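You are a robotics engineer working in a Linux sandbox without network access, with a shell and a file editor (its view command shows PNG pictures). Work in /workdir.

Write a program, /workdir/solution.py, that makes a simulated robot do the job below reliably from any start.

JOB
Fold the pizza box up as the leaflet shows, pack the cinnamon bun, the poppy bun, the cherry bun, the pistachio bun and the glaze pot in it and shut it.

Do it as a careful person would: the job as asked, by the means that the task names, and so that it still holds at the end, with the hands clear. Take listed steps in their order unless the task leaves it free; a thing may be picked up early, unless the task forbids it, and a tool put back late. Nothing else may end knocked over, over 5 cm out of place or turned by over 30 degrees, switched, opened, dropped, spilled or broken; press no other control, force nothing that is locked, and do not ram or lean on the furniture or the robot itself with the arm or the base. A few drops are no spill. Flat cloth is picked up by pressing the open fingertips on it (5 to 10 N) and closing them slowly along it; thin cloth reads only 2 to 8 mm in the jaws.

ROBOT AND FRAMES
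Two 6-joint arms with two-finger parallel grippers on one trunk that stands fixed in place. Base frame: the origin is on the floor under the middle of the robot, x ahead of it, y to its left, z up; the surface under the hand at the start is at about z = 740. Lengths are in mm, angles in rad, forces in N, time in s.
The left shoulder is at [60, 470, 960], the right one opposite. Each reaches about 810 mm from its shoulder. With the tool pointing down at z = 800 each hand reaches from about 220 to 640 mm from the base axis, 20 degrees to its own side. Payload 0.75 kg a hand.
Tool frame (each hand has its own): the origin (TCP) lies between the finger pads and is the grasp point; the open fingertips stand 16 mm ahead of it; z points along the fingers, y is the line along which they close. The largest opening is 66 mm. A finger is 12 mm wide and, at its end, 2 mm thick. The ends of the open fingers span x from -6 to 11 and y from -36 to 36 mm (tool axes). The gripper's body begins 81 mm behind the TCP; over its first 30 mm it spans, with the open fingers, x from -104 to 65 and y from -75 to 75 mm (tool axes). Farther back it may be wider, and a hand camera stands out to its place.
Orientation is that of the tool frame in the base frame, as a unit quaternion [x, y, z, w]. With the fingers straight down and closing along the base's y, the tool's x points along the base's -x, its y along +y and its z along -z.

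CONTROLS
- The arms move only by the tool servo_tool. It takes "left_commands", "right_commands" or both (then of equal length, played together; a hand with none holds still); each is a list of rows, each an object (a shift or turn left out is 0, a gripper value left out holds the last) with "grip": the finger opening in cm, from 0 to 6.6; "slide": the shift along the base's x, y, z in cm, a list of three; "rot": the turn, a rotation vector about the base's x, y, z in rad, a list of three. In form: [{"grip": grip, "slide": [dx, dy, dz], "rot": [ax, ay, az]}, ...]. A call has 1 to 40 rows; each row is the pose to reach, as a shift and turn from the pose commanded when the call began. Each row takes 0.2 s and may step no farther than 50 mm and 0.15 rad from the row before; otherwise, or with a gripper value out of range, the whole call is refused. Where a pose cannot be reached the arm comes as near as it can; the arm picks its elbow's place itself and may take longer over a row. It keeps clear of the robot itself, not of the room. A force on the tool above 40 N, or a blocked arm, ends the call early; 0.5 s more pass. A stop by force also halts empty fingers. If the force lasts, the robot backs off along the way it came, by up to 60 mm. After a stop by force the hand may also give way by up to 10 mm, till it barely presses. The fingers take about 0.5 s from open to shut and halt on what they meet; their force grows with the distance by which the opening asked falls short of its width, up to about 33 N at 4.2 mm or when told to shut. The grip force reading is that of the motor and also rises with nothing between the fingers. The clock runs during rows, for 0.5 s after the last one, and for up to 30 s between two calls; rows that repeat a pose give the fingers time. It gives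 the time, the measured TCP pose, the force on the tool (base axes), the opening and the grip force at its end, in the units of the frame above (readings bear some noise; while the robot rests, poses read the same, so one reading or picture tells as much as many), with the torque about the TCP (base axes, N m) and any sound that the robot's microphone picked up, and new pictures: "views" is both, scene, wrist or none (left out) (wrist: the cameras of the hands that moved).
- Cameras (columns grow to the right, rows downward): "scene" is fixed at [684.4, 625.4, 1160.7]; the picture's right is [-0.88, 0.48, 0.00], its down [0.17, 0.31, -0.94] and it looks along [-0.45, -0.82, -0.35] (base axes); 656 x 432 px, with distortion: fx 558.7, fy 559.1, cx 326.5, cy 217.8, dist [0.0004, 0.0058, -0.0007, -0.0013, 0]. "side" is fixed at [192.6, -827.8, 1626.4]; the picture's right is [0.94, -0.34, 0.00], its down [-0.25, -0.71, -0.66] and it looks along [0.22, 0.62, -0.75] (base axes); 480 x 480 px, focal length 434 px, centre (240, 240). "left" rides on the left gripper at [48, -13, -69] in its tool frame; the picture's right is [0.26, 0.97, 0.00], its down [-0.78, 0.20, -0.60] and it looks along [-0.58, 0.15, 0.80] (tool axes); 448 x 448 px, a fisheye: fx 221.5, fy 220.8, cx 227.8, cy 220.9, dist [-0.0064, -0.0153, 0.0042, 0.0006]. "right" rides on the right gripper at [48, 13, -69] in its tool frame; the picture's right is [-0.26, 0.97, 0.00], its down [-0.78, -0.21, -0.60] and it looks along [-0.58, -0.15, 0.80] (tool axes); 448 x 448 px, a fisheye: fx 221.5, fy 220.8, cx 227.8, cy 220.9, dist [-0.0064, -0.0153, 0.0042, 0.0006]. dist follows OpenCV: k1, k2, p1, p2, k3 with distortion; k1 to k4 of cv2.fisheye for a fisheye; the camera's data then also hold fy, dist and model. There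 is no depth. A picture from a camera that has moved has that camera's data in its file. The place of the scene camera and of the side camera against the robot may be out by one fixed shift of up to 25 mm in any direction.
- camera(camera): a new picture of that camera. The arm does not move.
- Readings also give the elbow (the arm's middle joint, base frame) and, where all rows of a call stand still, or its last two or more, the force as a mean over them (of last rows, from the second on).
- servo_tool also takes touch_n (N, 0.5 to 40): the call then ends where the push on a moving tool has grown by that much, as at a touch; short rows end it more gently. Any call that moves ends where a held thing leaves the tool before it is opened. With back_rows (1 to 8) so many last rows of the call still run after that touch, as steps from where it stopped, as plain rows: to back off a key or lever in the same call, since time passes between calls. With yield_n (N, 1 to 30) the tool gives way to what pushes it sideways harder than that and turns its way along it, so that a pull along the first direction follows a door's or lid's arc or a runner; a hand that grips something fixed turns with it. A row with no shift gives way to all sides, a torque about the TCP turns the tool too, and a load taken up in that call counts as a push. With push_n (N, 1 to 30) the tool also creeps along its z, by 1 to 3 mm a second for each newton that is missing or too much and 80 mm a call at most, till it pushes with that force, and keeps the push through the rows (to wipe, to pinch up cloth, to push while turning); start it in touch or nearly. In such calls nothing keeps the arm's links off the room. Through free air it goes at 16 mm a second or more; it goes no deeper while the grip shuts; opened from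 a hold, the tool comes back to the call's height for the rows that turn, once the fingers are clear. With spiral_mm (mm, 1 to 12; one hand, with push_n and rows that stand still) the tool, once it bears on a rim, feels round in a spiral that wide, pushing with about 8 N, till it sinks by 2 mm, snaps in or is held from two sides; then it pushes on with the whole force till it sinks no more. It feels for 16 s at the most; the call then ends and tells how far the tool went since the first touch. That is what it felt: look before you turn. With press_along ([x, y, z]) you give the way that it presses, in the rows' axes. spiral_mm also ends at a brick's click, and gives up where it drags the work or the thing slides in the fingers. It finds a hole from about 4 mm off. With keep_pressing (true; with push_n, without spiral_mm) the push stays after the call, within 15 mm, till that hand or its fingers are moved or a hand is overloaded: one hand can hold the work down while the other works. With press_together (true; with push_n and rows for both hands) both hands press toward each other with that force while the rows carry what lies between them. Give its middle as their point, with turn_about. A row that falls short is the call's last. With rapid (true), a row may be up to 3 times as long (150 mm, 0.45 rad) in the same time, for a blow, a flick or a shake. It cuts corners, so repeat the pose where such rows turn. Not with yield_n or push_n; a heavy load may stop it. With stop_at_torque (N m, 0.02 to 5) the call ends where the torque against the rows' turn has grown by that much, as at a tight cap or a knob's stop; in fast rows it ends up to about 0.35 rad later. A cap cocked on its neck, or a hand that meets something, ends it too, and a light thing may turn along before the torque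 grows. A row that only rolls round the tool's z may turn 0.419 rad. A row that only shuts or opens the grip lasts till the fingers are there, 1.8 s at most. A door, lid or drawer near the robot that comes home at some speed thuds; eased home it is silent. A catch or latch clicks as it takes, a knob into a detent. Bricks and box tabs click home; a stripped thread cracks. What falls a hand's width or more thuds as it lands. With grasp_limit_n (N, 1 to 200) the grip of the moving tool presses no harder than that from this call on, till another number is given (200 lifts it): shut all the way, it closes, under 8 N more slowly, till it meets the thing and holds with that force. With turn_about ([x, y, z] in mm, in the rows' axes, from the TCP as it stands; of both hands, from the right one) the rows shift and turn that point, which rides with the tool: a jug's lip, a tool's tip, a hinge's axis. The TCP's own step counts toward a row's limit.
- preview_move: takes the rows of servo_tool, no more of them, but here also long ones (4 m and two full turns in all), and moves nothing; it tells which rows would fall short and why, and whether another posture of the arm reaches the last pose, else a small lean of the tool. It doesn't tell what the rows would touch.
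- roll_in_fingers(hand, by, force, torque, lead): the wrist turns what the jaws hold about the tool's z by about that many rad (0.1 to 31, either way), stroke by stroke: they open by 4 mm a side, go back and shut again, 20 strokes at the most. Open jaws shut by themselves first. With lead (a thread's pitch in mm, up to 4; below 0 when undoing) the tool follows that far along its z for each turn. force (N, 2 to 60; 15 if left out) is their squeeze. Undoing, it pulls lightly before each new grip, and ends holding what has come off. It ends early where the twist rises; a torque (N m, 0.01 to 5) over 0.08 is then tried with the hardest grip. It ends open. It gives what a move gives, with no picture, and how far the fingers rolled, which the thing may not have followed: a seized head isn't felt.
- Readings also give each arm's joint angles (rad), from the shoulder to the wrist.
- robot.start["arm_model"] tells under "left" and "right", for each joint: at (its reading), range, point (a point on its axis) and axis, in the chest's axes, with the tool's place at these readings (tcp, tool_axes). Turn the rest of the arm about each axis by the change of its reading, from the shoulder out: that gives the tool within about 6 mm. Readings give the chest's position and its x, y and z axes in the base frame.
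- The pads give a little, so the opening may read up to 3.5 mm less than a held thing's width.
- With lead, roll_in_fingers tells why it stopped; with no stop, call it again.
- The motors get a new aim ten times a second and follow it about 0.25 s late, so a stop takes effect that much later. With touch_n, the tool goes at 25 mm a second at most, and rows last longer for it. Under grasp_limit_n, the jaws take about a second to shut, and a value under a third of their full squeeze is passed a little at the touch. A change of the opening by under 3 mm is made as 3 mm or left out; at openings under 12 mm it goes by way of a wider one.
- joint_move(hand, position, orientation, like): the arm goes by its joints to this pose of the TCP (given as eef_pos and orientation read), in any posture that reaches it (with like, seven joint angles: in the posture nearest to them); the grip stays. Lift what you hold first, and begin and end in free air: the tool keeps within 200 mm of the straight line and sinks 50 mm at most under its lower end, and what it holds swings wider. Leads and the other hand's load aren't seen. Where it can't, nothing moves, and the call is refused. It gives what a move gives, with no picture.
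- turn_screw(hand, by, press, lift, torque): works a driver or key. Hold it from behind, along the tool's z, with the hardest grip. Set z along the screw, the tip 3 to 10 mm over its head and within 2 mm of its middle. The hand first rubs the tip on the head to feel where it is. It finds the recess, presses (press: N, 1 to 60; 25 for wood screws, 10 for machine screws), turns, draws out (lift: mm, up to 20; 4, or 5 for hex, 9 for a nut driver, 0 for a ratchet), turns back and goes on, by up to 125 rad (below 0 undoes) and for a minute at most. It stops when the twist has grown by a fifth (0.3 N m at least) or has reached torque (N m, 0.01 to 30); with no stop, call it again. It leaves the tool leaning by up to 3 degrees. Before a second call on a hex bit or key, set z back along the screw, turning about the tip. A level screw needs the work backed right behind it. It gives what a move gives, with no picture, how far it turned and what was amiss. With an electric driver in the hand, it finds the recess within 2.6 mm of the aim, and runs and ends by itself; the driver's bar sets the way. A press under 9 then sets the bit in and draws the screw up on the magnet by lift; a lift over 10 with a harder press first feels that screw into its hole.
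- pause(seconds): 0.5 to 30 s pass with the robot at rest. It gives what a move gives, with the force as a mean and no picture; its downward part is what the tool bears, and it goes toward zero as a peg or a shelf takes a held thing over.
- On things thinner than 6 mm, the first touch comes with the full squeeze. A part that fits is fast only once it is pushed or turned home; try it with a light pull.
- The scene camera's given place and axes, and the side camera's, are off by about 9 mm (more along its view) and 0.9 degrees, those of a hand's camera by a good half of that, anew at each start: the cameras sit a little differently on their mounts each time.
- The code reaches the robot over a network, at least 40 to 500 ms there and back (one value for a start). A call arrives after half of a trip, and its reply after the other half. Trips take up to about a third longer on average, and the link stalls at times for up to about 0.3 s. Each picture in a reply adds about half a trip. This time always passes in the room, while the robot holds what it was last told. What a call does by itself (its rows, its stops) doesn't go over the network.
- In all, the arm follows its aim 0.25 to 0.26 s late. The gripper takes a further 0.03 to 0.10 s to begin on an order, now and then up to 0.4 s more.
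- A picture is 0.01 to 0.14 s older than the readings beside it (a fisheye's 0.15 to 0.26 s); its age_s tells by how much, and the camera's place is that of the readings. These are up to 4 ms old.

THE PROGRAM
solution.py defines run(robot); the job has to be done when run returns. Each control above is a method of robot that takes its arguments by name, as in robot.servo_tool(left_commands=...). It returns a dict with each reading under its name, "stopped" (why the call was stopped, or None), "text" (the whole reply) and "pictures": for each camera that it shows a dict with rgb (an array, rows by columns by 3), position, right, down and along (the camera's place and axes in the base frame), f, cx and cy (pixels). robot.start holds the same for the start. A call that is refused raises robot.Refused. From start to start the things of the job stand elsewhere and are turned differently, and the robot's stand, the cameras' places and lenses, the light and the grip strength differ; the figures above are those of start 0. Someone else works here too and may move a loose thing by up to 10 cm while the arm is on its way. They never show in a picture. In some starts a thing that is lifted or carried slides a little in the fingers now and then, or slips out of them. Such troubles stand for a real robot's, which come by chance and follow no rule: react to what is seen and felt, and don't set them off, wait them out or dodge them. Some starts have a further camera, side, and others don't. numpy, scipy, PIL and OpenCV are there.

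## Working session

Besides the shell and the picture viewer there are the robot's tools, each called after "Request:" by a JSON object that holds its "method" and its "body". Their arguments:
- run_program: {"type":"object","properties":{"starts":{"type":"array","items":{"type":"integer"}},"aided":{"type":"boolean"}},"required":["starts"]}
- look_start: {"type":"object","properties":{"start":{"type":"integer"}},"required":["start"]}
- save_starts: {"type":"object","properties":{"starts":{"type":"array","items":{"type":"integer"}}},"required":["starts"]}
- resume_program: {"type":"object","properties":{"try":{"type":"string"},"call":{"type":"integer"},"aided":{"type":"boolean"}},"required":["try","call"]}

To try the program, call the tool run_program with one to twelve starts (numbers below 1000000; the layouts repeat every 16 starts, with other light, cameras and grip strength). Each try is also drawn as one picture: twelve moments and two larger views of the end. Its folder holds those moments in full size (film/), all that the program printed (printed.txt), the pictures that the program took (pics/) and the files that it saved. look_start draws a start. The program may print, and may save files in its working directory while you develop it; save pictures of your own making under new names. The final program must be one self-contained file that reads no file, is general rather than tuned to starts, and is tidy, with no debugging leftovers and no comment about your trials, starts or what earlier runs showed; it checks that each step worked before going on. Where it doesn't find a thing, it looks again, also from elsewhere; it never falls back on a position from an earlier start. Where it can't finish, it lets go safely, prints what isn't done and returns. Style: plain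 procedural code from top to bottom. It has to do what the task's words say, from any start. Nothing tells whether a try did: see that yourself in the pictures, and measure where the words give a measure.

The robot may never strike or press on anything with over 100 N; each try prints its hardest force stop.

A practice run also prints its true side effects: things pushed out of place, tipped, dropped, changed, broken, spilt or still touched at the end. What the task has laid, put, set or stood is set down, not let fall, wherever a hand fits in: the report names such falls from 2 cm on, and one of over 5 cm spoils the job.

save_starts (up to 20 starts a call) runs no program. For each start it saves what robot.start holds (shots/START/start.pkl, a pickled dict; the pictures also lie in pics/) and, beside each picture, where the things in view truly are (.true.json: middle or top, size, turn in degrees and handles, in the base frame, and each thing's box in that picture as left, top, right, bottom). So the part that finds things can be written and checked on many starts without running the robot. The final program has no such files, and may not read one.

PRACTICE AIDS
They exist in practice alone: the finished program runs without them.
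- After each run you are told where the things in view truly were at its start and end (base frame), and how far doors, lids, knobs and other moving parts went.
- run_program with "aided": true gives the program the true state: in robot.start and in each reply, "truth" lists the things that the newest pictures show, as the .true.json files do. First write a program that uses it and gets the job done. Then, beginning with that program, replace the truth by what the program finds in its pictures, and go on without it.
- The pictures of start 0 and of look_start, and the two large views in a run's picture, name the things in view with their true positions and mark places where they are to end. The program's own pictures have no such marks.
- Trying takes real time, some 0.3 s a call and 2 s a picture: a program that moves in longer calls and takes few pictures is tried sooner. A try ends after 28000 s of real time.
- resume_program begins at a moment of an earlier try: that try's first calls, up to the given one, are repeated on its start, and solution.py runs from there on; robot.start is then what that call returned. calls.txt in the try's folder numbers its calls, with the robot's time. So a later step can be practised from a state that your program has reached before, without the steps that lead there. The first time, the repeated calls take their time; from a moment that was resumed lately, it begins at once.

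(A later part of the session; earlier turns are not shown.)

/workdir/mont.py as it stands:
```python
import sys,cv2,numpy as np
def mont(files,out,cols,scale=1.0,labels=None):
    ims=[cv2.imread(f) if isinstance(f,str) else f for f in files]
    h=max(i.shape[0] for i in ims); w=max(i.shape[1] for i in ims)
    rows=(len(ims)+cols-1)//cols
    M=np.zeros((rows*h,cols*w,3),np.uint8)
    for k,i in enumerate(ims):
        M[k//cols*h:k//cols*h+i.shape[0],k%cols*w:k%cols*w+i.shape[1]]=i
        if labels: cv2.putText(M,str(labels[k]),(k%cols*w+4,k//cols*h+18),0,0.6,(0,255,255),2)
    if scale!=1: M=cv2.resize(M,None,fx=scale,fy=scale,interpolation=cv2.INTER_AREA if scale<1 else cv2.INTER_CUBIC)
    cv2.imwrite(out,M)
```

```bash
cd /workdir && cat see.py look.py | head -440; cat mk.sh nt.sh; cat dbg.py tmp/r.py
```

```text
BOX = {"at": np.array([0.0, 0.0, TABLE]), "yaw": np.pi}
CARD = 3.0
OPEN = 66.0


def whole(half):
    return half + [(-x, y) for x, y in half[::-1]]


# The blank, laid flat with the floor's middle at the origin and the lid toward +y: each panel's parent and its
# outline, which begins and ends at the ends of its crease.
PANELS = {"floor": (None, whole([(91.5, -96.5), (91.5, 96.5)])),
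          "front wall": ("floor", whole([(91.5, -96.5), (91.5, -149.5)])),
          "wall top": ("front wall", whole([(88.7, -149.5), (88.7, -156.3)])),
          "inner wall": ("wall top", whole([(88.7, -156.3), (86, -206), (67, -206), (66, -209), (34, -209), (33, -206)])),
          "back wall": ("floor", whole([(91.5, 96.5), (91.5, 149.7)])),
          "lid": ("back wall", whole([(87, 149.7), (87, 333.4)])),
          "flap": ("lid", whole([(81.5, 333.4), (70, 377.7)]))}
for word, sign in (("right", 1), ("left", -1)):
    for part, parent, outline in (
            ("side", "floor", [(91.5, -93.3), (144.5, -93.3), (144.5, 93.3), (91.5, 93.3)]),
            ("front ear", word + " side", [(94, -93.3), (94, -152.5), (132.5, -152.5), (142.5, -133), (142.5, -93.3)]),
            ("back ear", word + " side", [(94, 93.3), (94, 152.5), (132.5, 152.5), (142.5, 133), (142.5, 93.3)]),
            ("wing", "lid", [(87, 156.5), (97, 159.5), (107, 168.5), (115, 180.5), (131.5, 206.5), (131.5, 309.5), (87, 326.5)])):
        PANELS[word + " " + part] = (parent, [(sign * x, y) for x, y in outline])
ANGLE = dict.fromkeys(PANELS, 0.0)
BLANK = {}
CAL_SPREAD = np.array([0.02, 0.01, 0.02, 0.04, 0.04, 0.04, 6, 6, 3, 6, 6, 6, 0.02, 0.02, 0.02])


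def on_box(x, y, z=0.0):
    return BOX["at"] + rot_z(BOX["yaw"]) @ [x, y, z]


def box_way(x, y, z=0.0):
    return rot_z(BOX["yaw"]) @ [x, y, z]


def draw_blank():
    """Draws the flat blank as a map of panels and spreads marks along its cut edges and creases."""
    label, marks, hinges = np.full((1200, 640), -1, np.int32), [], []
    for index, (parent, outline) in enumerate(PANELS.values()):
        cv2.fillPoly(label, [np.round(2 * np.array(outline) + [320, 430]).astype(np.int32)], index)
    for index, (name, (parent, outline)) in enumerate(PANELS.items()):
        corners = np.c_[outline, np.zeros(len(outline))]
        children = [i for i, panel in enumerate(PANELS.values()) if panel[0] == name]
        for i, (a, b) in enumerate(zip(corners, np.roll(corners, -1, 0))):
            out = np.cross(unit(b - a), UP) * np.sign(cv2.contourArea(np.float32(outline), True))
            crease, count = i == len(corners) - 1, int(np.linalg.norm(b - a) / 7)
            for point in (a + (b - a) * (k + 0.5) / count for k in range(count)):
                column, row = np.round(2 * (point + 1.2 * out)[:2] + [320, 430]).astype(int)
                if label[row, column] not in children:
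                    marks.append((index, list(PANELS).index(parent) if crease and parent else index, point, out))
        hinges.append((a, np.cross(UP, out)))
    BLANK.update(zip(("panel", "partner", "point", "out"), map(np.array, zip(*marks))), label=label, hinges=hinges)


def panel_frames():
    """Axes and origin of each panel's middle plane, such that flat coordinates hold in it."""
    frames = {None: (rot_z(BOX["yaw"]), BOX["at"] + CARD / 2 * UP)}
    for (name, (parent, _)), (point, axis) in zip(PANELS.items(), BLANK["hinges"]):
        R, origin = frames[parent]
        folded = R @ cv2.Rodrigues(axis * ANGLE[name])[0]
        frames[name] = folded, origin + (R - folded) @ point
    return map(np.array, zip(*(frames[name] for name in PANELS)))


def eye(view):
    """Axes and place of the camera that took a picture."""
    arm = ARM[view["hand"]]
    tip, R = true_pose(view["hand"], view["q"])
    axes = R @ arm["mount"][0] @ cv2.Rodrigues(arm["cal"][12:])[0]
    return axes @ cv2.Rodrigues(view["nudge"][3:])[0], tip + R @ (arm["mount"][1] + arm["cal"][9:12]) + axes @ view["nudge"][:3]


def pixels(view, points):
    axes, place = eye(view)
    x, y, z = np.moveaxis((points - place) @ axes, -1, 0)
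    lens, radius = view["lens"], np.hypot(x, y) + 1e-9
    angle = np.minimum(np.arctan2(radius, z), 1.5)
    scale = angle * np.polyval(np.r_[lens["dist"][::-1], 1], angle ** 2) / radius
    return np.stack([lens["cx"] + lens["f"] * x * scale, lens["cy"] + lens["fy"] * y * scale], -1)


def sample(image, at):
    return map_coordinates(image, [at[..., 1], at[..., 0]], order=1)


def as_view(hand, q, picture):
    """Card is yellower than wood, which shows in "tint" whatever the shade; "free" is what the black hands leave of the picture."""
    rgb = picture["rgb"]
    logs = np.log(cv2.GaussianBlur(rgb.astype(np.float32), (0, 0), 0.7) + 4)
    red, green, blue = np.moveaxis(logs, -1, 0)
    black = ((red < np.log(48)) | ((red < np.log(85)) & (red - blue < 0.42))).astype(np.uint8)
    black = cv2.dilate(cv2.morphologyEx(black, cv2.MORPH_OPEN, np.ones((5, 5))), np.ones((7, 7)))
    return {"hand": hand, "q": q, "nudge": np.zeros(6), "lens": picture, "logs": logs, "free": np.float32(1 - black),
            "tint": green - red - 0.45 * (blue - green), "light": (red + green) / 2}


def card_depth(place, points):
    """How far before these points (behind them, if below zero) the line of sight from a place first meets card."""
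    axes, origins = panel_frames()
    start = np.einsum("pi,pij->pj", place - origins, axes)[:, None]
    ways = np.einsum("ni,pij->pnj", points - place, axes)
    part = -start[..., 2] / np.where(np.abs(ways[..., 2]) < 1e-6, 1e-6, ways[..., 2])
    column, row = np.moveaxis(np.clip(2 * (start + part[..., None] * ways)[..., :2] + [320.5, 430.5], 0, [639, 1199]).astype(int), -1, 0)
    met = (BLANK["label"][row, column] == np.arange(len(PANELS))[:, None]) & (part > 0)
    return (1 - np.where(met, part, np.inf).min(0)) * np.linalg.norm(points - place, axis=1)


def mark_points(index, face):
    """Marks of the blank on the card's inner (+1) or outer (-1) face; at a crease, where the two panels' faces meet."""
    axes, origins = panel_frames()
    own, normal, other = BLANK["panel"][index], axes[BLANK["panel"][index], :, 2], axes[BLANK["partner"][index], :, 2]
    mitre = (normal + other) / np.maximum(1 + (normal * other).sum(1), 0.7)[:, None]
    return origins[own] + np.einsum("nij,nj->ni", axes[own], BLANK["point"][index]) + CARD / 2 * face[:, None] * mitre


def card_points():
    """Points along all the card's edges and creases."""
    return mark_points(np.arange(len(BLANK["panel"])), np.zeros(len(BLANK["panel"])))


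def visible_marks(view, names=PANELS):
    """The marks on these panels that a picture should show: their numbers, the face on which they show, their pixels,
    the picture's direction across the edge, and whether card stands there against something else."""
    index = np.flatnonzero(np.isin(BLANK["panel"], [list(PANELS).index(name) for name in names]))
    axes, place = next(panel_frames())[BLANK["panel"][index]], eye(view)[1]
    middle, out = mark_points(index, np.zeros(len(index))), np.einsum("nij,nj->ni", axes, BLANK["out"][index])
    across = np.cross(np.cross(out, axes[:, :, 2]), middle - place)
    across *= (np.sign((across * out).sum(1)) / np.linalg.norm(across, axis=1))[:, None]
    bare = np.isinf(card_depth(place, middle + 4 * across)) & (BLANK["partner"][index] == BLANK["panel"][index])
    face = np.sign((np.where(bare[:, None], across, place - middle) * axes[:, :, 2]).sum(1))
    points = mark_points(index, face)
    at = pixels(view, points)
    along = pixels(view, points + np.cross(out, axes[:, :, 2])) - at
    normal = along[:, ::-1] * [-1, 1] / np.linalg.norm(along, axis=1)[:, None]
    normal *= np.sign(((pixels(view, points + across) - at) * normal).sum(1))[:, None]
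    facing = np.abs(((place - middle) * axes[:, :, 2]).sum(1)) / np.linalg.norm(place - middle, axis=1)
    keep = (card_depth(place, points + across) < 2 + 2 / (facing + 0.1)) & (sample(view["free"], at) > 0.99) & (np.linalg.norm(along, axis=1) > 0.2)
    keep &= (facing > 0.08) & (bare | (points[:, 2] > TABLE + 0.4 * CARD))
    return index[keep], face[keep], at[keep], normal[keep], bare[keep]


def edges_across(view, at, normal, bare, reach):
    """Offsets, up to reach pixels either way, and strengths of the edges found across each mark."""
    offsets = np.arange(-reach - 3, reach + 3.1, 0.5)
    grid = at[:, None, None] + offsets[:, None, None] * normal[:, None, None] + np.arange(-3, 3.1, 1.5)[:, None] * (normal[:, ::-1] * [-1, 1])[:, None, None]
    tint, light = sample(view["tint"], grid).mean(2), sample(view["light"], grid).mean(2)
    shading = np.maximum(gaussian_filter1d(light, 2.6, order=2) / 0.003, np.abs(gaussian_filter1d(light, 2.0, order=1)) / 0.02)
    strength = np.maximum(np.where(bare[:, None], -gaussian_filter1d(tint, 2.4, order=1) / 0.006, shading), 0)
    before, here, after = strength[:, 5:-7], strength[:, 6:-6], strength[:, 7:-5]
    peak = (here > before) & (here >= after) & (sample(view["free"], grid[:, 6:-6, 2]) > 0.99)
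    return offsets[6:-6] + peak * 0.25 * (before - after) / np.minimum(before - 2 * here + after, -1e-9), peak * here ** 3 / (0.4 + here ** 3)


def agreement(views, names=PANELS, blur=1.0):
    """For each mark of these panels in sight, how well an edge in the picture bears it out, from 0 to 1."""
    rates = []
    for view in views:
        offsets, strengths = edges_across(view, *visible_marks(view, names)[2:], int(2.5 * blur + 1))
        rates.append((strengths * np.exp(-0.5 * (offsets / blur) ** 2)).max(1))
    return np.concatenate(rates)


def fit_edges(views, unknowns, blurs, names=PANELS):
    """Adjusts unknowns, given as (holder, key, expected value, spread), till the box's edges lie on those in the pictures."""
    spread = np.array([unknown[3] for unknown in unknowns])
    for blur in blurs:
        marks = [visible_marks(view, names) for view in views]
        found = [edges_across(view, *seen[2:], int(2.5 * blur + 1)) for view, seen in zip(views, marks)]
        offsets, strengths = (np.concatenate(part) for part in zip(*found))
        slopes = []
        for holder, key, _, size in unknowns:
            holder[key] += size / 1000
            slopes.append(np.concatenate([((pixels(view, mark_points(index, face)) - at) * normal).sum(1) * 1000
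                                          for view, (index, face, at, normal, _) in zip(views, marks)]))
            holder[key] -= size / 1000
        slopes, change = np.array(slopes).T, np.zeros(len(unknowns))
        pull = np.array([expected - holder[key] for holder, key, expected, _ in unknowns]) / spread
        for _ in range(5):
            weights = strengths * np.exp(-0.5 * ((offsets - (slopes @ change)[:, None]) / blur) ** 2)
            total = weights.sum(1)
            weighted = slopes.T * (total / (total + 0.15) / (2 * blur) ** 2)
            change = np.linalg.solve(weighted @ slopes + np.eye(len(change)), weighted @ ((weights * offsets).sum(1) / (total + 1e-9)) + pull)
        for (holder, key, _, size), part in zip(unknowns, change):
            holder[key] += part * size


def box_unknowns():
    return [(BOX["at"], 0, BOX["at"][0], 30.0), (BOX["at"], 1, BOX["at"][1], 30.0), (BOX, "yaw", BOX["yaw"], 0.2)]


def nudge_unknowns(views, shift, swing):
    return [(view["nudge"], i, 0.0, shift if i < 3 else swing) for view in views for i in range(6)]


def search_box(views, reach, swing, stride, count=1):
    """The places and turns, around the box's last known one, with the best contrast of tint along its outline."""
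    steps = np.arange(-reach, reach + 1, stride)
    shifts = np.stack(np.meshgrid(steps, steps, [0]), -1).reshape(-1, 1, 3)
    turns, score, places = np.arange(-swing, swing + 1e-3, stride / 220), 0, []
    for view in views:
        index = np.arange(0, len(BLANK["panel"]), 2)
        middle = mark_points(index, np.zeros(len(index)))
        out = stride * np.einsum("nij,nj->ni", next(panel_frames())[BLANK["panel"][index]], BLANK["out"][index])
        place = eye(view)[1] if reach < 150 else BOX["at"] + 1e4 * UP
        outline = np.isinf(card_depth(place, middle + out)) & np.isfinite(card_depth(place, middle - out))
        tint, rates = np.where(view["free"] > 0, cv2.GaussianBlur(view["tint"], (0, 0), 1.2), np.nan), []
        for angle in turns:
            inside, outside = (pixels(view, (points[outline] - BOX["at"]) @ rot_z(angle).T + BOX["at"] + shifts) for points in (middle - out, middle + out))
            inside, outside = (cv2.remap(tint, np.float32(at), None, cv2.INTER_NEAREST, borderValue=np.nan) for at in (inside, outside))
            rates.append(np.nansum(np.clip((inside - outside) / 0.07, -1, 1) - 0.2, axis=1))
        score = score + np.array(rates)
    for _ in range(count):
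        i, j = np.unravel_index(score.argmax(), score.shape)
        places.append({"at": BOX["at"] + shifts[j, 0], "yaw": (BOX["yaw"] + turns[i]) % (2 * np.pi)})
        score[np.hypot(200 * (turns - turns[i])[:, None], np.linalg.norm(shifts[:, 0] - shifts[j, 0], axis=1)) < 2.6 * stride] = -np.inf
    return places


def view_pose(target, slope, heading, distance):
    """The pose from which a hand's camera sees a point clear of the fingers; slope is the run of its sight per unit of fall."""
    R = tool_axes(np.r_[0.7 * np.asarray(slope), -1], (np.cos(heading), np.sin(heading), 0)) @ rot_y(0.12)
    return target - distance * unit(np.r_[slope, -1]) - R @ [48, 0, -85], R


def over_card():
    """A height at which a hand passes over the box."""
    return max(TABLE + 130, card_points()[:, 2].max() + 40)


def view_poses(hand, poses):
    """Those of the poses that a hand can take up, clear of the box and of the other hand."""
    (other, R_other), card = ARM["left" if hand == "right" else "right"]["aim"][:2], card_points()

    def possible(tip, R):
        lowest = card[np.linalg.norm(card[:, :2] - tip[:2], axis=1) < 170, 2].max(initial=TABLE + 60) + 30
        apart = min(np.linalg.norm(tip - a * R[:, 2] - other + b * R_other[:, 2]) for a, b in product((0, 130, 215), repeat=2))
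        return tip[2] > lowest and 260 < tip[0] < 420 + (tip[2] - TABLE) and apart > 230 and leeway(hand, [(tip, R), (tip + 30 * UP, R)]) > 0.03
    return [pose for pose in poses if possible(*pose)]


def photograph(hand, pose=None):
    if pose:
        attempt(travel, hand, *pose, OPEN, over_card())
    wait(0.6)
    return as_view(hand, ARM[hand]["q"], NOW["robot"].camera(camera=hand)["pictures"][hand])


def park(hand):
    place = np.array([340, 400, TABLE + 220] if hand == "left" else [340, -480, max(TABLE + 220, over_card())])
    for _ in range(3):
        if np.linalg.norm(ARM[hand]["aim"][0] - place) > 1:
            attempt(travel, hand, place, tool_axes(-UP, (0, 1, 0)), None, over_card())


def use_hand(hand):
    park("left" if hand == "right" else "right")
    return hand


def align(view):
    """Shifts the camera of a picture, whose place is known only roughly, till it shows the box where that is thought to be.
< truncated lines 267-297 >
...           views.append(view)
        if len(views) == count:
            break
    if len(views) < count:
        return []
    alone = np.array([agreement([view]).mean() for view in views])
    for slack, blurs in ((4, (2, 2)), (1, (2, 1.5, 1.2, 1))):
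        fit_edges(views, unknowns + nudge_unknowns(views, 0.5 * slack, 0.003 * slack), blurs)
    together = np.array([agreement([view]).mean() for view in views]) / alone
    note("\n%s" % np.round(100 * np.sort(together)[:5]))
    if (together < 0.75).sum() > 2 or (np.abs(arm["cal"]) > 5 * CAL_SPREAD).any():
        arm["cal"][:], views = 0, []
    arm["aim"] = true_pose(hand)
    return views


def family(name):
    """A panel and all that hangs on it."""
    return [name] + [member for child, (parent, _) in PANELS.items() if parent == name for member in family(child)]


def scan_angle(views, name, low, high):
    """Sets a crease to the angle, in degrees between low and high, that the pictures bear out best."""
    rated = []
    for ANGLE[name] in np.radians(np.arange(low, high + 1, 3)):
        rated.append(((agreement(views, family(name), 1.5) - 0.3).sum(), ANGLE[name]))
    ANGLE[name] = max(rated)[1]


def track(views, ranges):
    """Fits the box's place and its creases to pictures; the creases in ranges may have changed a lot. Tells whether it fits."""
    place, angles, fits = dict(BOX), dict(ANGLE), []
    steady = [name for name in PANELS if not any(name in family(loose) for loose in ranges)]
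    for search in ((36, 0.11, 6), None, (120, 0.5, 10, 5)):
        BOX.update(place)
        ANGLE.update(angles)
        for guess in search_box(views, *search) if search else [place]:
            BOX.update(guess, at=guess["at"].copy())
            ANGLE.update(angles)
            for view in views:
                view["nudge"][:] = 0
            fit_edges(views, box_unknowns(), (9, 6, 4, 2.5, 1.5), steady)
            for name, (low, high) in ranges.items():
                scan_angle(views, name, low, high)
            creases = [(ANGLE, name, angle, 0.1 if name in ranges else 0.04) for name, angle in ANGLE.items() if name in ranges or angle > 0.05]
            fit_edges(views, box_unknowns() + creases + nudge_unknowns(views, 0.7, 0.004), (2.5, 1.5, 1.2, 1))
            rates = agreement(views)
            fits.append((rates.sum() / max(len(rates), 100) / NOW["usual fit"], len(fits), dict(BOX), dict(ANGLE)))
            if fits[-1][0] > 0.88:
                break
        if max(fits)[0] > 0.88:
            break
    fit, _, found, found_angles = max(fits)
    NOW["fit"] = fit, len(fits)
    BOX.update(found if fit > 0.72 else place)
    ANGLE.update(found_angles if fit > 0.72 else angles)
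    NOW["usual fit"] *= fit ** 0.3 if fit > 0.72 else 1
    return fit > 0.72


def take_views(hand, target, slopes, distance=250):
    """Pictures of a point from about these directions, or from the nearest different ones that the hand can get to."""
    views, used = [], []
    shifts = sorted(product(np.arange(-6, 7) / 4, repeat=2), key=np.linalg.norm)
    for wanted in slopes:
        for slope in wanted[:2] + shifts:
            if np.linalg.norm(slope) < 1.1 and all(np.linalg.norm(slope - other) > 0.5 for other in used):
                poses = view_poses(hand, [view_pose(target, slope, heading, distance + further) for heading in np.arange(12) * np.pi / 6 for further in (0, 50)])
                if poses:
                    views.append(photograph(hand, min(poses, key=lambda pose: pose[0][2] / 400 + np.abs(joints_for(hand, *pose) - ARM[hand]["q"]).max() / 10)))
                    used.append(slope)
                    break
    return views


def look_at(name, ranges=None, busy=False):
    """Finds the box again from two pictures of one of its panels, and that panel's angle; looks from elsewhere if need be.
    The left hand makes way unless it is busy."""
    hand = "right" if busy else use_hand("right")
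    ranges = {name: (0, 105)} if ranges is None else ranges
    outline = np.array(PANELS[name][1])
    for distance, spin in ((250, 0), (330, 0.8), (330, -2.4)):
        target = on_box(*np.clip(outline.mean(0), [-100, -110], [100, 340]), over_card() - TABLE - 115)
        out = rot_z(spin) @ box_way(*np.cross(BLANK["hinges"][list(PANELS).index(name)][1], UP))
        along = np.cross(UP, out)
        along *= np.sign(along[:2] @ (target[:2] - SHOULDER[hand]))
        note("", ("look", name))
        views = take_views(hand, target, (-0.65 * out + 0.15 * along, 0.3 * out + 0.6 * along), distance)
        if views and track(views, ranges):
            return views
    raise Stuck("the box is not to be seen")


GROUND = np.stack(np.meshgrid(np.arange(100, 800, 4.0), np.arange(-900, 500, 4.0), [TABLE]), -1)[:, :, 0]
CHART = {}


def chart_table(views):
    """Maps how far each spot lies inside the table's edge, and how far from anything but the box that is on it."""
    hues, under = [], np.zeros(GROUND.shape[:2], bool)
    for view in views:
        at, place = np.float32(pixels(view, GROUND)), eye(view)[1]
        card = np.isfinite(card_depth(place, GROUND.reshape(-1, 3))).reshape(under.shape)
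        card = cv2.dilate(card.astype(np.uint8), np.ones((5, 5))) > 0
        hidden = card | (sample(view["free"], at) < 0.99) | (np.linalg.norm(GROUND - place, axis=2) > 2.2 * (place[2] - TABLE))
        hues.append(np.ma.array(np.diff(cv2.remap(view["logs"], at, None, cv2.INTER_LINEAR)), mask=np.dstack([hidden] * 2)))
        under |= card
    hue = np.ma.median(np.ma.stack(hues), 0).filled(np.nan)
    wood = (np.abs(hue - np.nanmedian(hue[under], 0) + [0, 0.05]) < [0.11, 0.18]).all(2)
    parts = cv2.connectedComponents(cv2.morphologyEx(wood.astype(np.uint8), cv2.MORPH_OPEN, np.ones((4, 4))) | (under & np.isnan(hue[..., 0])))[1]
    joined = parts == np.bincount(parts[parts > 0]).argmax()
    table = cv2.fillConvexPoly(np.zeros(under.shape, np.uint8), cv2.convexHull(cv2.findNonZero((joined & wood).astype(np.uint8))), 1)
    things = cv2.morphologyEx(cv2.erode(table, np.ones((7, 7))) & ~joined, cv2.MORPH_OPEN, np.ones((3, 3)))
    CHART["inside"] = 4 * (cv2.distanceTransform(table, cv2.DIST_L2, 5) - cv2.distanceTransform(1 - table, cv2.DIST_L2, 5))
    CHART["clear"] = 4 * (cv2.distanceTransform(1 - things, cv2.DIST_L2, 5) - cv2.distanceTransform(things, cv2.DIST_L2, 5))


def charted(kind, points):
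    return sample(CHART[kind] + 500, (points[..., :2] - GROUND[0, 0, :2]) / 4) - 500


def find_box():
    """Finds the flat blank, calibrates the right hand against it and charts the table."""
    hand, down = use_hand("right"), tool_axes(-UP, (0, 1, 0)) @ rot_y(-0.1)
    for middle in (-200, -120, -280, -200):
        survey = [photograph(hand, (np.array([400, y, TABLE + 290]), down @ rot_x(roll))) for y, roll in ((-450, 0.1), (-130, -0.35), (middle, 0))]
        BOX.update(at=np.array([420.0, middle + 50, TABLE]), yaw=np.pi)
        BOX.update(search_box(survey[2:], 220, np.pi, 14)[0])
        views = calibrate(hand, (-100, 250), 13)
        if views:
            NOW["usual fit"] = agreement(views).mean()
            return chart_table(survey + views)
    raise Stuck("the blank is not to be seen")
#!/bin/bash
cd /workdir; cat core.py see.py look.py fold.py pack.py main.py dbg.py tmp/blob.py $1 > solution.py; python3 -m pyflakes solution.py 2>/dev/null | head; python3 -c "import ast;ast.parse(open('solution.py').read())"
#!/bin/bash
# nt.sh dir [grep pattern] : compact notes
cat $1/notes.txt | tr -d '\n' | sed 's/CP /\nCP /g; s/ e-\?[0-3]\.[0-9],-\?[0-3]\.[0-9],-\?[0-1]\.[0-9]//g; s/the force on the tool passed its limit at//g; s/(the readings are from after the stop); the comman[a-z]*//g; s/ out of reach, approached as far as the arm can: row [0-9]* (row [0-9]*: the arm would//g' | sed "s/ f[0-9]*\/1 / /g; s/\([0-9][0-9] \)\{10,\}\[[^]]*\] cal\( \[[^]]*\]\)\{3\}/CAL/g; s/{0\.[6-9][0-9] }[a-z]*:-\?[0-2],-\?[0-2],-\?[0-2] //g; s/(0\.[6-9][0-9] [^)]*)[a-z]*:-\?[0-3],-\?[0-3],-\?[0-2] /. /g" | grep -E "${2:-.}"

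import pickle, traceback, base64, zlib, time
np.set_printoptions(precision=1,suppress=True,linewidth=200)
_pr=print
def print(*a,**k):
    with open('notes.txt','a') as f: _pr(*a,**k,file=f)
TR={};LOG=[];DB={'calls':0,'gauge':(0j,1+0j),'fresh':[],'heard':[],'tag':None,'fix':True,'cp':{}}
def alias(n):
    n=n[10:]
    return 'flap' if 'flap' in n else n.replace('lid wing','wing')
def short(n): return ''.join(w[0] for w in n.split())
class Spy:
    def __init__(s,r): s.r=r; s.start=r.start; s.Refused=r.Refused; s.got(r.start)
    def got(s,o):
        if 'truth' in o:
            DB['fresh']=[t['name'] for t in o['truth']]
            for t in o['truth']: TR[t['name']]={**t,'call':DB['calls']}
        DB['heard']+=[l[7:] for l in o.get('text','').split('\n') if l.startswith('heard')]
    def __getattr__(s,name):
        def call(**k):
            DB['calls']+=1; o=getattr(s.r,name)(**k); s.got(o)
            if name!='camera': DB['moved']=DB['calls']
            if name=='camera' and k['camera'] in ARM:
                hand=k['camera']; p=o['pictures'][hand]
                LOG.append(dict(hand=hand,q=ARM[hand]['q'].copy(),cal=ARM[hand]['cal'].copy(),mount=ARM[hand]['mount'],tag=DB['tag'],truth=dict(TR),fresh=DB['fresh'],call=DB['calls'],gauge=DB['gauge'],
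                    box=(BOX['at'].copy(),BOX['yaw']),angle=dict(ANGLE),t=NOW['reply']['time_s'],pic={**{k:v for k,v in p.items() if k!='rgb'},'png':cv2.imencode('.png',p['rgb'])[1]}))
            return o
        return call
def dump(): pickle.dump(LOG,open('log.pkl','wb')); pickle.dump(DB['cp'],open('cp.pkl','wb'))
def true_angles(): return {alias(k):t['now'] for k,t in TR.items() if 'now' in t}
def mine(p): return DB['gauge'][0]+DB['gauge'][1]*complex(*p[:2])
def true_box(since):
    A=true_angles(); loc={'pizza box':0,'pizza box right side':91.5,'pizza box left side':-91.5,'pizza box front wall':-96.5j,'pizza box back wall':96.5j}
    if abs(A.get('back wall',0))<3 and abs(A.get('lid',0))<3: loc.update({'pizza box lid':149.7j,'pizza box lid flap':333.2j,'pizza box right lid wing':87+241.5j,'pizza box left lid wing':-87+241.5j})
    P=[(v,mine(TR[k].get('pivot',TR[k]['centre']))) for k,v in loc.items() if k in TR and TR[k]['call']>=since]
    if len(P)<2: return None
    a,b=np.array(P).T; r=((b-b.mean())*np.conj(a-a.mean())).sum(); r/=abs(r); c=b.mean()-r*a.mean()
    return np.array([c.real,c.imag,TABLE]),np.angle(r)%(2*np.pi)
def tangle(name):
    A=true_angles()
    return A.get(name,0)+(0.88*A.get('inner wall',0) if name=='wall top' and ANGLE['inner wall']<.1 else 0)
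def note(tag,what=None):
    A=true_angles(); a=''
    if isinstance(what,tuple) and what[0]=='look': DB['tag']=what[1]; DB['since']=DB['calls']+1; return
    if isinstance(what,tuple) and what[0]=='thing':
        f=what[1]; G=[(k,mine(TR[k]['centre'])-complex(*f[:2])) for k in GOODS if k in TR]
        if G:
            k,e=min(G,key=lambda g:abs(g[1])); my=[n for n in THINGS if THINGS[n] is f]
            a='%s:%.0f,%.0f,%.0f%s'%(k[:3],-e.real,-e.imag,f[2]+(14 if 'pot' in k else 12)-TR[k]['centre'][2],'' if my==[k] else '!NAME')
    elif what=='heard': a=str(DB['heard']); DB['heard']=[]
    elif not TR or what is None: pass
    elif what=='roll': a='%.0f/%.0f/%.0f'%tuple(A.get(k,0) for k in ('front wall','wall top','inner wall'))
    elif what=='lid': a=':'+'/'.join('%.0f'%A.get(k,-99) for k in ('back wall','lid','flap','right wing','left wing'))
    elif isinstance(what,tuple):
        s='right' if what[0]>0 else 'left'; a='%.0f/%.0f'%(A.get('%s %s ear'%(s,'front' if what[1]<0 else 'back'),0),A.get(s+' side',0))
    elif what=='wall top': a='=%.0f/%.0f'%(A.get('wall top',0),A.get('inner wall',0))
    else: a='=%.0f'%tangle(what)
    print(tag+a,end=' ')
_track=track
def track(views,ranges,*a,**k):
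    ok=_track(views,ranges,*a,**k); LOG[-1].update(ranges=ranges,nviews=len(views),since=DB.get('since',0))
    print('\n|'+' '.join('%s %.0f'%(short(n),np.degrees(ANGLE[n]))+('(%.0f)'%tangle(n) if TR else '') for n in ranges),'f%.0f/%d'%(100*NOW['fit'][0],NOW['fit'][1]),end=' ')
    tb=true_box(DB.get('since',0)) if TR else None
    if tb:
        c=on_box(*np.mean(PANELS[DB['tag']][1],0)) if DB['tag'] in PANELS else BOX['at']
        e=c-tb[0]-rot_z(tb[1]-BOX['yaw'])@(c-BOX['at']); print('e%.1f,%.1f,%.1f'%(e[0],e[1],np.degrees(BOX['yaw']-tb[1])),end=' ')
        if DB['fix'] and np.linalg.norm(e)>6: BOX['at'],BOX['yaw']=tb; print('FIXBOX',end=' '); ok=True
    if TR and DB['fix']:
        for n in PANELS:
            key=[k for k in TR if alias(k)==n and TR[k]['call']>=DB.get('since',0)]
            if key and n!='inner wall' and n in ranges and abs(np.degrees(ANGLE[n])-tangle(n))>(6 if n in ranges else 12): print('FIX %s %.0f>%.0f'%(short(n),np.degrees(ANGLE[n]),tangle(n)),end=' '); ANGLE[n]=np.radians(tangle(n))
    return ok
_calibrate=calibrate
def calibrate(hand,*a):
    DB['tag']='cal'; since=DB['calls']; vs=_calibrate(hand,*a); c=ARM[hand]['cal']
    print('\ncal',np.degrees(c[:6]),c[6:12],np.degrees(c[12:]),end=' ')
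    if TR and hand=='right' and vs:
        DB['gauge']=(0j,1+0j); at,yaw=true_box(since); r=np.exp(1j*(BOX['yaw']-yaw)); DB['gauge']=(complex(*BOX['at'][:2])-r*complex(*at[:2]),r)
        print('gauge',BOX['at'][:2]-at[:2],'%.1f'%np.degrees(BOX['yaw']-yaw),end=' ')
    return vs
def checkpoint(tag):
    wait(0.5)
    DB['cp'][tag]=DB['calls'],zlib.compress(pickle.dumps((ARM,BOX,ANGLE,{k:np.float16(v) for k,v in CHART.items()},DB['gauge'],NOW['usual fit'])))
    print('\nCP %s call %d t=%.0f box %d,%d y%.0f'%(tag,DB['calls'],NOW['reply']['time_s'],*BOX['at'][:2],np.degrees(BOX['yaw'])),end=' ')
def restore(robot,blob):
    NOW['robot']=robot; NOW['reply']=robot.start; NOW['usual fit']=.48; NOW['clicks']=0; draw_blank(); a,b,c,d,DB['gauge'],u=pickle.loads(zlib.decompress(base64.b64decode(blob)))
    NOW['usual fit']=float(u) if isinstance(u,(float,np.floating)) else .48; ARM.update({h:{'unsure':False,**v} for h,v in a.items()}); BOX.update(b); ANGLE.update(c); CHART.update({k:np.float32(v) for k,v in d.items()})
def er(h,tag=''):
    p,R=true_pose(h); f=lambda v:','.join('%.0f'%x for x in v); print(tag,h[0],'e',f(p-ARM[h]['aim'][0]),'F',f(NOW['reply'][h+'_force']),'w',ARM[h]['width'],end=' |')
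def guarded(robot,f):
    try: f(Spy(robot))
    except Stuck as e: print('\nSTUCK',e)
    except Exception: print(traceback.format_exc()[-700:])
    dump()
def diag(name,tag=''):
    p,R=true_pose('right'); (x,y),(dx,dy)=FLAPS[name][:2]; out=box_way(dx,dy); c=on_box(x,y); w=ARM['right']['width']
    f=sorted([p+R@[3.5-5*np.tanh(12*R[2,0]),s*w/2,0] for s in (1,-1)],key=lambda v:v@out); F=np.array(NOW['reply']['right_force'])
    print('\n%s tl%.0f in %.1f,%.1f out %.1f,%.1f w%.1f g%.0f F%.0f,%.0f a%.1f'%(tag,1000*tilt_at(name),(f[0]-c)@out,f[0][2]-TABLE,(f[1]-c)@out,f[1][2]-TABLE,w,NOW['reply']['right_gripper_force'],F@out,F[2],tangle(name)),end=' ')
DB['fix']=False
_run=run
def run(robot): guarded(robot,_run)
```

```bash
cd /workdir && ls runs/104_start2002 && sed -n '1000,1075p' runs/104_start2002/calls.txt | cut -c1-170 && cat tmp/last.py
```

```text
calls.txt
film
film.png
pics
printed.txt
solution.py
1000 2154.3 s servo_tool
1001 2155.3 s servo_tool
1002 2156.5 s servo_tool
1003 2158.0 s servo_tool
1004 2159.4 s servo_tool
1005 2160.6 s servo_tool
1006 2161.8 s pause
1007 2161.9 s camera
1008 2165.5 s servo_tool
1009 2168.9 s servo_tool
1010 2170.1 s pause
1011 2170.2 s camera
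1012 2172.4 s servo_tool
1013 2173.6 s pause
1014 2173.7 s camera
1015 2177.5 s servo_tool
1016 2178.6 s pause
1017 2178.7 s camera
1018 2181.8 s servo_tool
1019 2182.9 s pause
1020 2183.0 s camera
1021 2189.0 s servo_tool
1022 2192.2 s servo_tool
1023 2193.2 s servo_tool
1024 2194.2 s servo_tool
1025 2195.2 s servo_tool
1026 2196.6 s servo_tool
1027 2198.8 s servo_tool
1028 2203.2 s servo_tool
1029 2204.2 s servo_tool
1030 2205.1 s servo_tool
1031 2206.5 s servo_tool
1032 2213.7 s servo_tool
1033 2219.3 s pause
1034 2221.9 s servo_tool
1035 2223.4 s servo_tool
1036 2224.8 s servo_tool
1037 2231.0 s servo_tool
1038 2232.2 s pause
1039 2232.3 s camera
1040 2238.1 s servo_tool
1041 2239.3 s pause
1042 2239.5 s camera
1043 2245.2 s servo_tool
1044 2246.6 s servo_tool
1045 2254.0 s servo_tool
1046 2257.6 s servo_tool
1047 2259.0 s servo_tool
1048 2260.3 s servo_tool
1049 2261.7 s servo_tool
1050 2263.1 s servo_tool
1051 2264.1 s servo_tool
1052 2265.5 s servo_tool
1053 2266.9 s servo_tool
1054 2268.3 s servo_tool
1055 2269.8 s servo_tool
1056 2271.0 s servo_tool
1057 2272.8 s servo_tool
1058 2275.2 s servo_tool
1059 2281.8 s pause
1060 2283.4 s servo_tool
1061 2285.5 s servo_tool
1062 2289.0 s servo_tool
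1063 2291.2 s servo_tool
1064 2292.4 s pause
1065 2292.5 s camera
1066 2294.8 s servo_tool
1067 2296.0 s pause
1068 2296.1 s camera
1069 2298.8 s servo_tool
1070 2299.9 s pause
1071 2300.0 s camera
1072 2305.0 s servo_tool
1073 2307.8 s servo_tool
1074 2308.8 s servo_tool
1075 2309.8 s servo_tool
# last.py run cam first last cols scale : montage of a run's own pictures (indices from the end)
import sys,glob; sys.path.insert(0,'/workdir')
from mont import mont
f=sorted(glob.glob('runs/%s/pics/*%s.png'%(sys.argv[1],sys.argv[2].replace('any',''))),key=lambda s:int(s.split('/')[-1].split('_')[0]))
print(' '.join(x.split('/')[-1].split('_')[0]+x.split('_')[-1][0] for x in f[-60:]))
f=f[int(sys.argv[3]):int(sys.argv[4]) or None]
mont(f,'tmp/a.png',int(sys.argv[5]),float(sys.argv[6]),[x.split('/')[-1][:6] for x in f])
```

```bash
cd /workdir && for s in 2002 2004 2015 2006; do echo == $s; wc -l runs/104_start$s/calls.txt; grep -n -i -E "stop|force|left" runs/104_start$s/calls.txt | cut -c1-160 | head -3; done; ls runs/104_start2002/film runs/104_start2002/pics | head -40
```

```text
== 2002
1223 runs/104_start2002/calls.txt
== 2004
1161 runs/104_start2004/calls.txt
== 2015
1234 runs/104_start2015/calls.txt
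== 2006
1059 runs/104_start2006/calls.txt
runs/104_start2002/film:
00_0s.png
01_70s.png
02_151s.png
03_243s.png
04_396s.png
05_620s.png
06_949s.png
07_1169s.png
08_1443s.png
09_1779s.png
10_2192s.png
11_2664s.png

runs/104_start2002/pics:
000_left.json
000_left.png
000_right.json
000_right.png
000_scene.json
000_scene.png
000_side.json
000_side.png
009_right.json
009_right.png
013_right.json
013_right.png
016_right.json
016_right.png
020_right.json
020_right.png
025_right.json
025_right.png
029_right.json
029_right.png
033_right.json
033_right.png
037_right.json
037_right.png
041_right.json
```

```bash
cd /workdir && python3 -c "
from mont import mont
f=['runs/104_start2002/pics/%s_right.png'%n for n in ('1014','1017','1020','1039','1042','1065')]
mont(f,'tmp/a.png',3,1.0,[x.split('/')[-1][:6] for x in f])"; cat runs/104_start2002/printed.txt | head
```

```text
Stopped: the lid does not stay shut. Not done: shutting the box.[ WARN:0@0.008] global loadsave.cpp:275 findDecoder imread_('runs/104_start2002/pics/1014_right.png'): can't open/read file: check file path/integrity
[ WARN:0@0.008] global loadsave.cpp:275 findDecoder imread_('runs/104_start2002/pics/1017_right.png'): can't open/read file: check file path/integrity
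[ WARN:0@0.008] global loadsave.cpp:275 findDecoder imread_('runs/104_start2002/pics/1020_right.png'): can't open/read file: check file path/integrity
[ WARN:0@0.008] global loadsave.cpp:275 findDecoder imread_('runs/104_start2002/pics/1039_right.png'): can't open/read file: check file path/integrity
[ WARN:0@0.008] global loadsave.cpp:275 findDecoder imread_('runs/104_start2002/pics/1042_right.png'): can't open/read file: check file path/integrity
[ WARN:0@0.008] global loadsave.cpp:275 findDecoder imread_('runs/104_start2002/pics/1065_right.png'): can't open/read file: check file path/integrity
Traceback (most recent call last):
  File "<string>", line 4, in <module>
    mont(f,'tmp/a.png',3,1.0,[x.split('/')[-1][:6] for x in f])
    ~~~~^^^^^^^^^^^^^^^^^^^^^^^^^^^^^^^^^^^^^^^^^^^^^^^^^^^^^^^
  File "/workdir/mont.py", line 4, in mont
    h=max(i.shape[0] for i in ims); w=max(i.shape[1] for i in ims)
  File "/workdir/mont.py", line 4, in <genexpr>
    h=max(i.shape[0] for i in ims); w=max(i.shape[1] for i in ims)
          ^^^^^^^
AttributeError: 'NoneType' object has no attribute 'shape'
```

View /workdir/tmp/a.png

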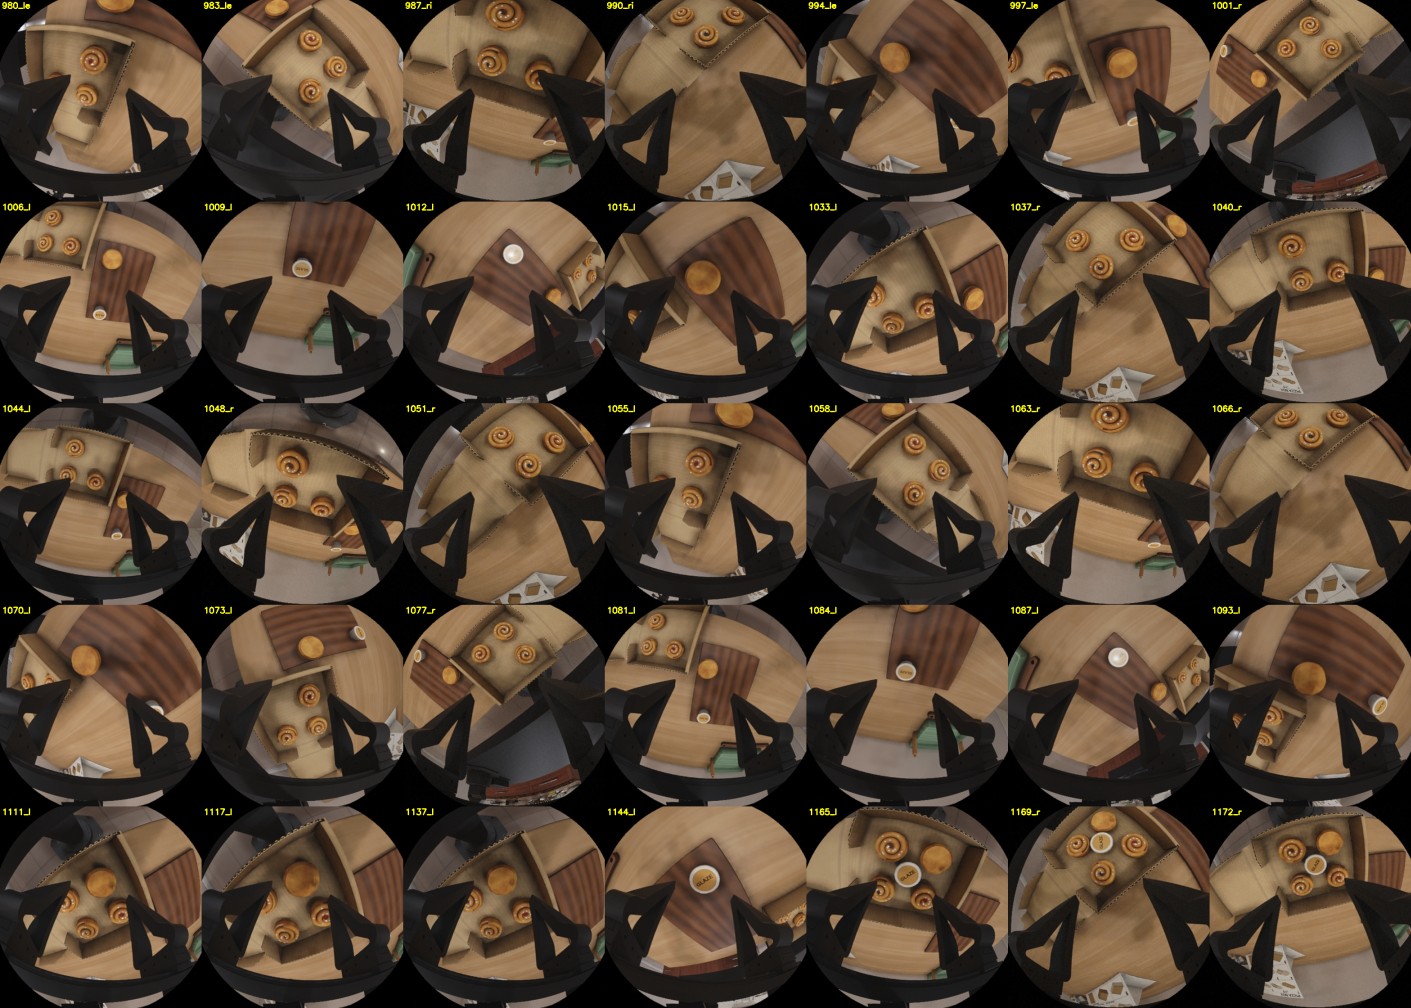

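```bash
cd /workdir && python3 tmp/last.py 104_start2002 right -30 -21 3 1.0
```

```text
669r 672r 686r 689r 701r 704r 718r 721r 724r 728r 738r 741r 756r 759r 773r 776r 787r 790r 793r 796r 810r 813r 827r 830r 845r 848r 851r 854r 865r 868r 1000r 1003r 1027r 1030r 1041r 1044r 1074r 1077r 1080r 1083r 1103r 1106r 1129r 1132r 1135r 1155r 1159r 1182r 1185r 1188r 1206r 1210r 1233r 1236r 1239r 1256r 1259r 1282r 1285r 1288r
```

View /workdir/tmp/a.png

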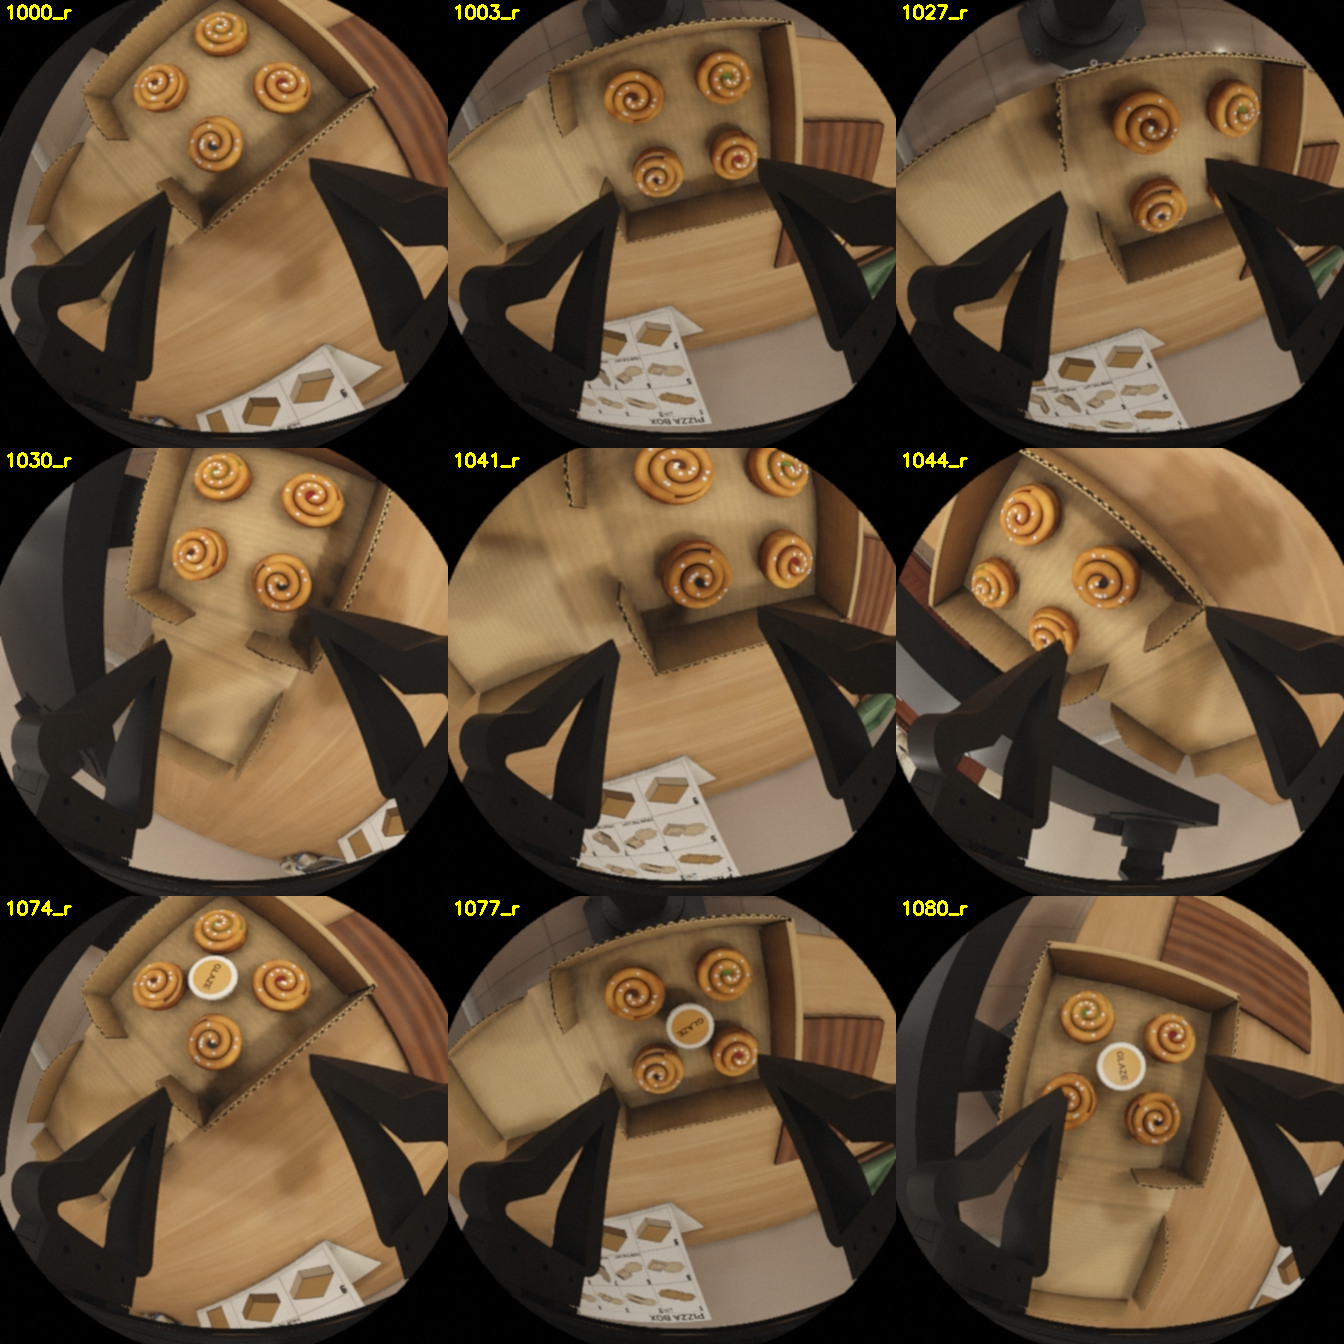

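```bash
cd /workdir && python3 tmp/last.py 104_start2002 right -21 -12 3 1.0 >/dev/null
```

```text
(no output)
```

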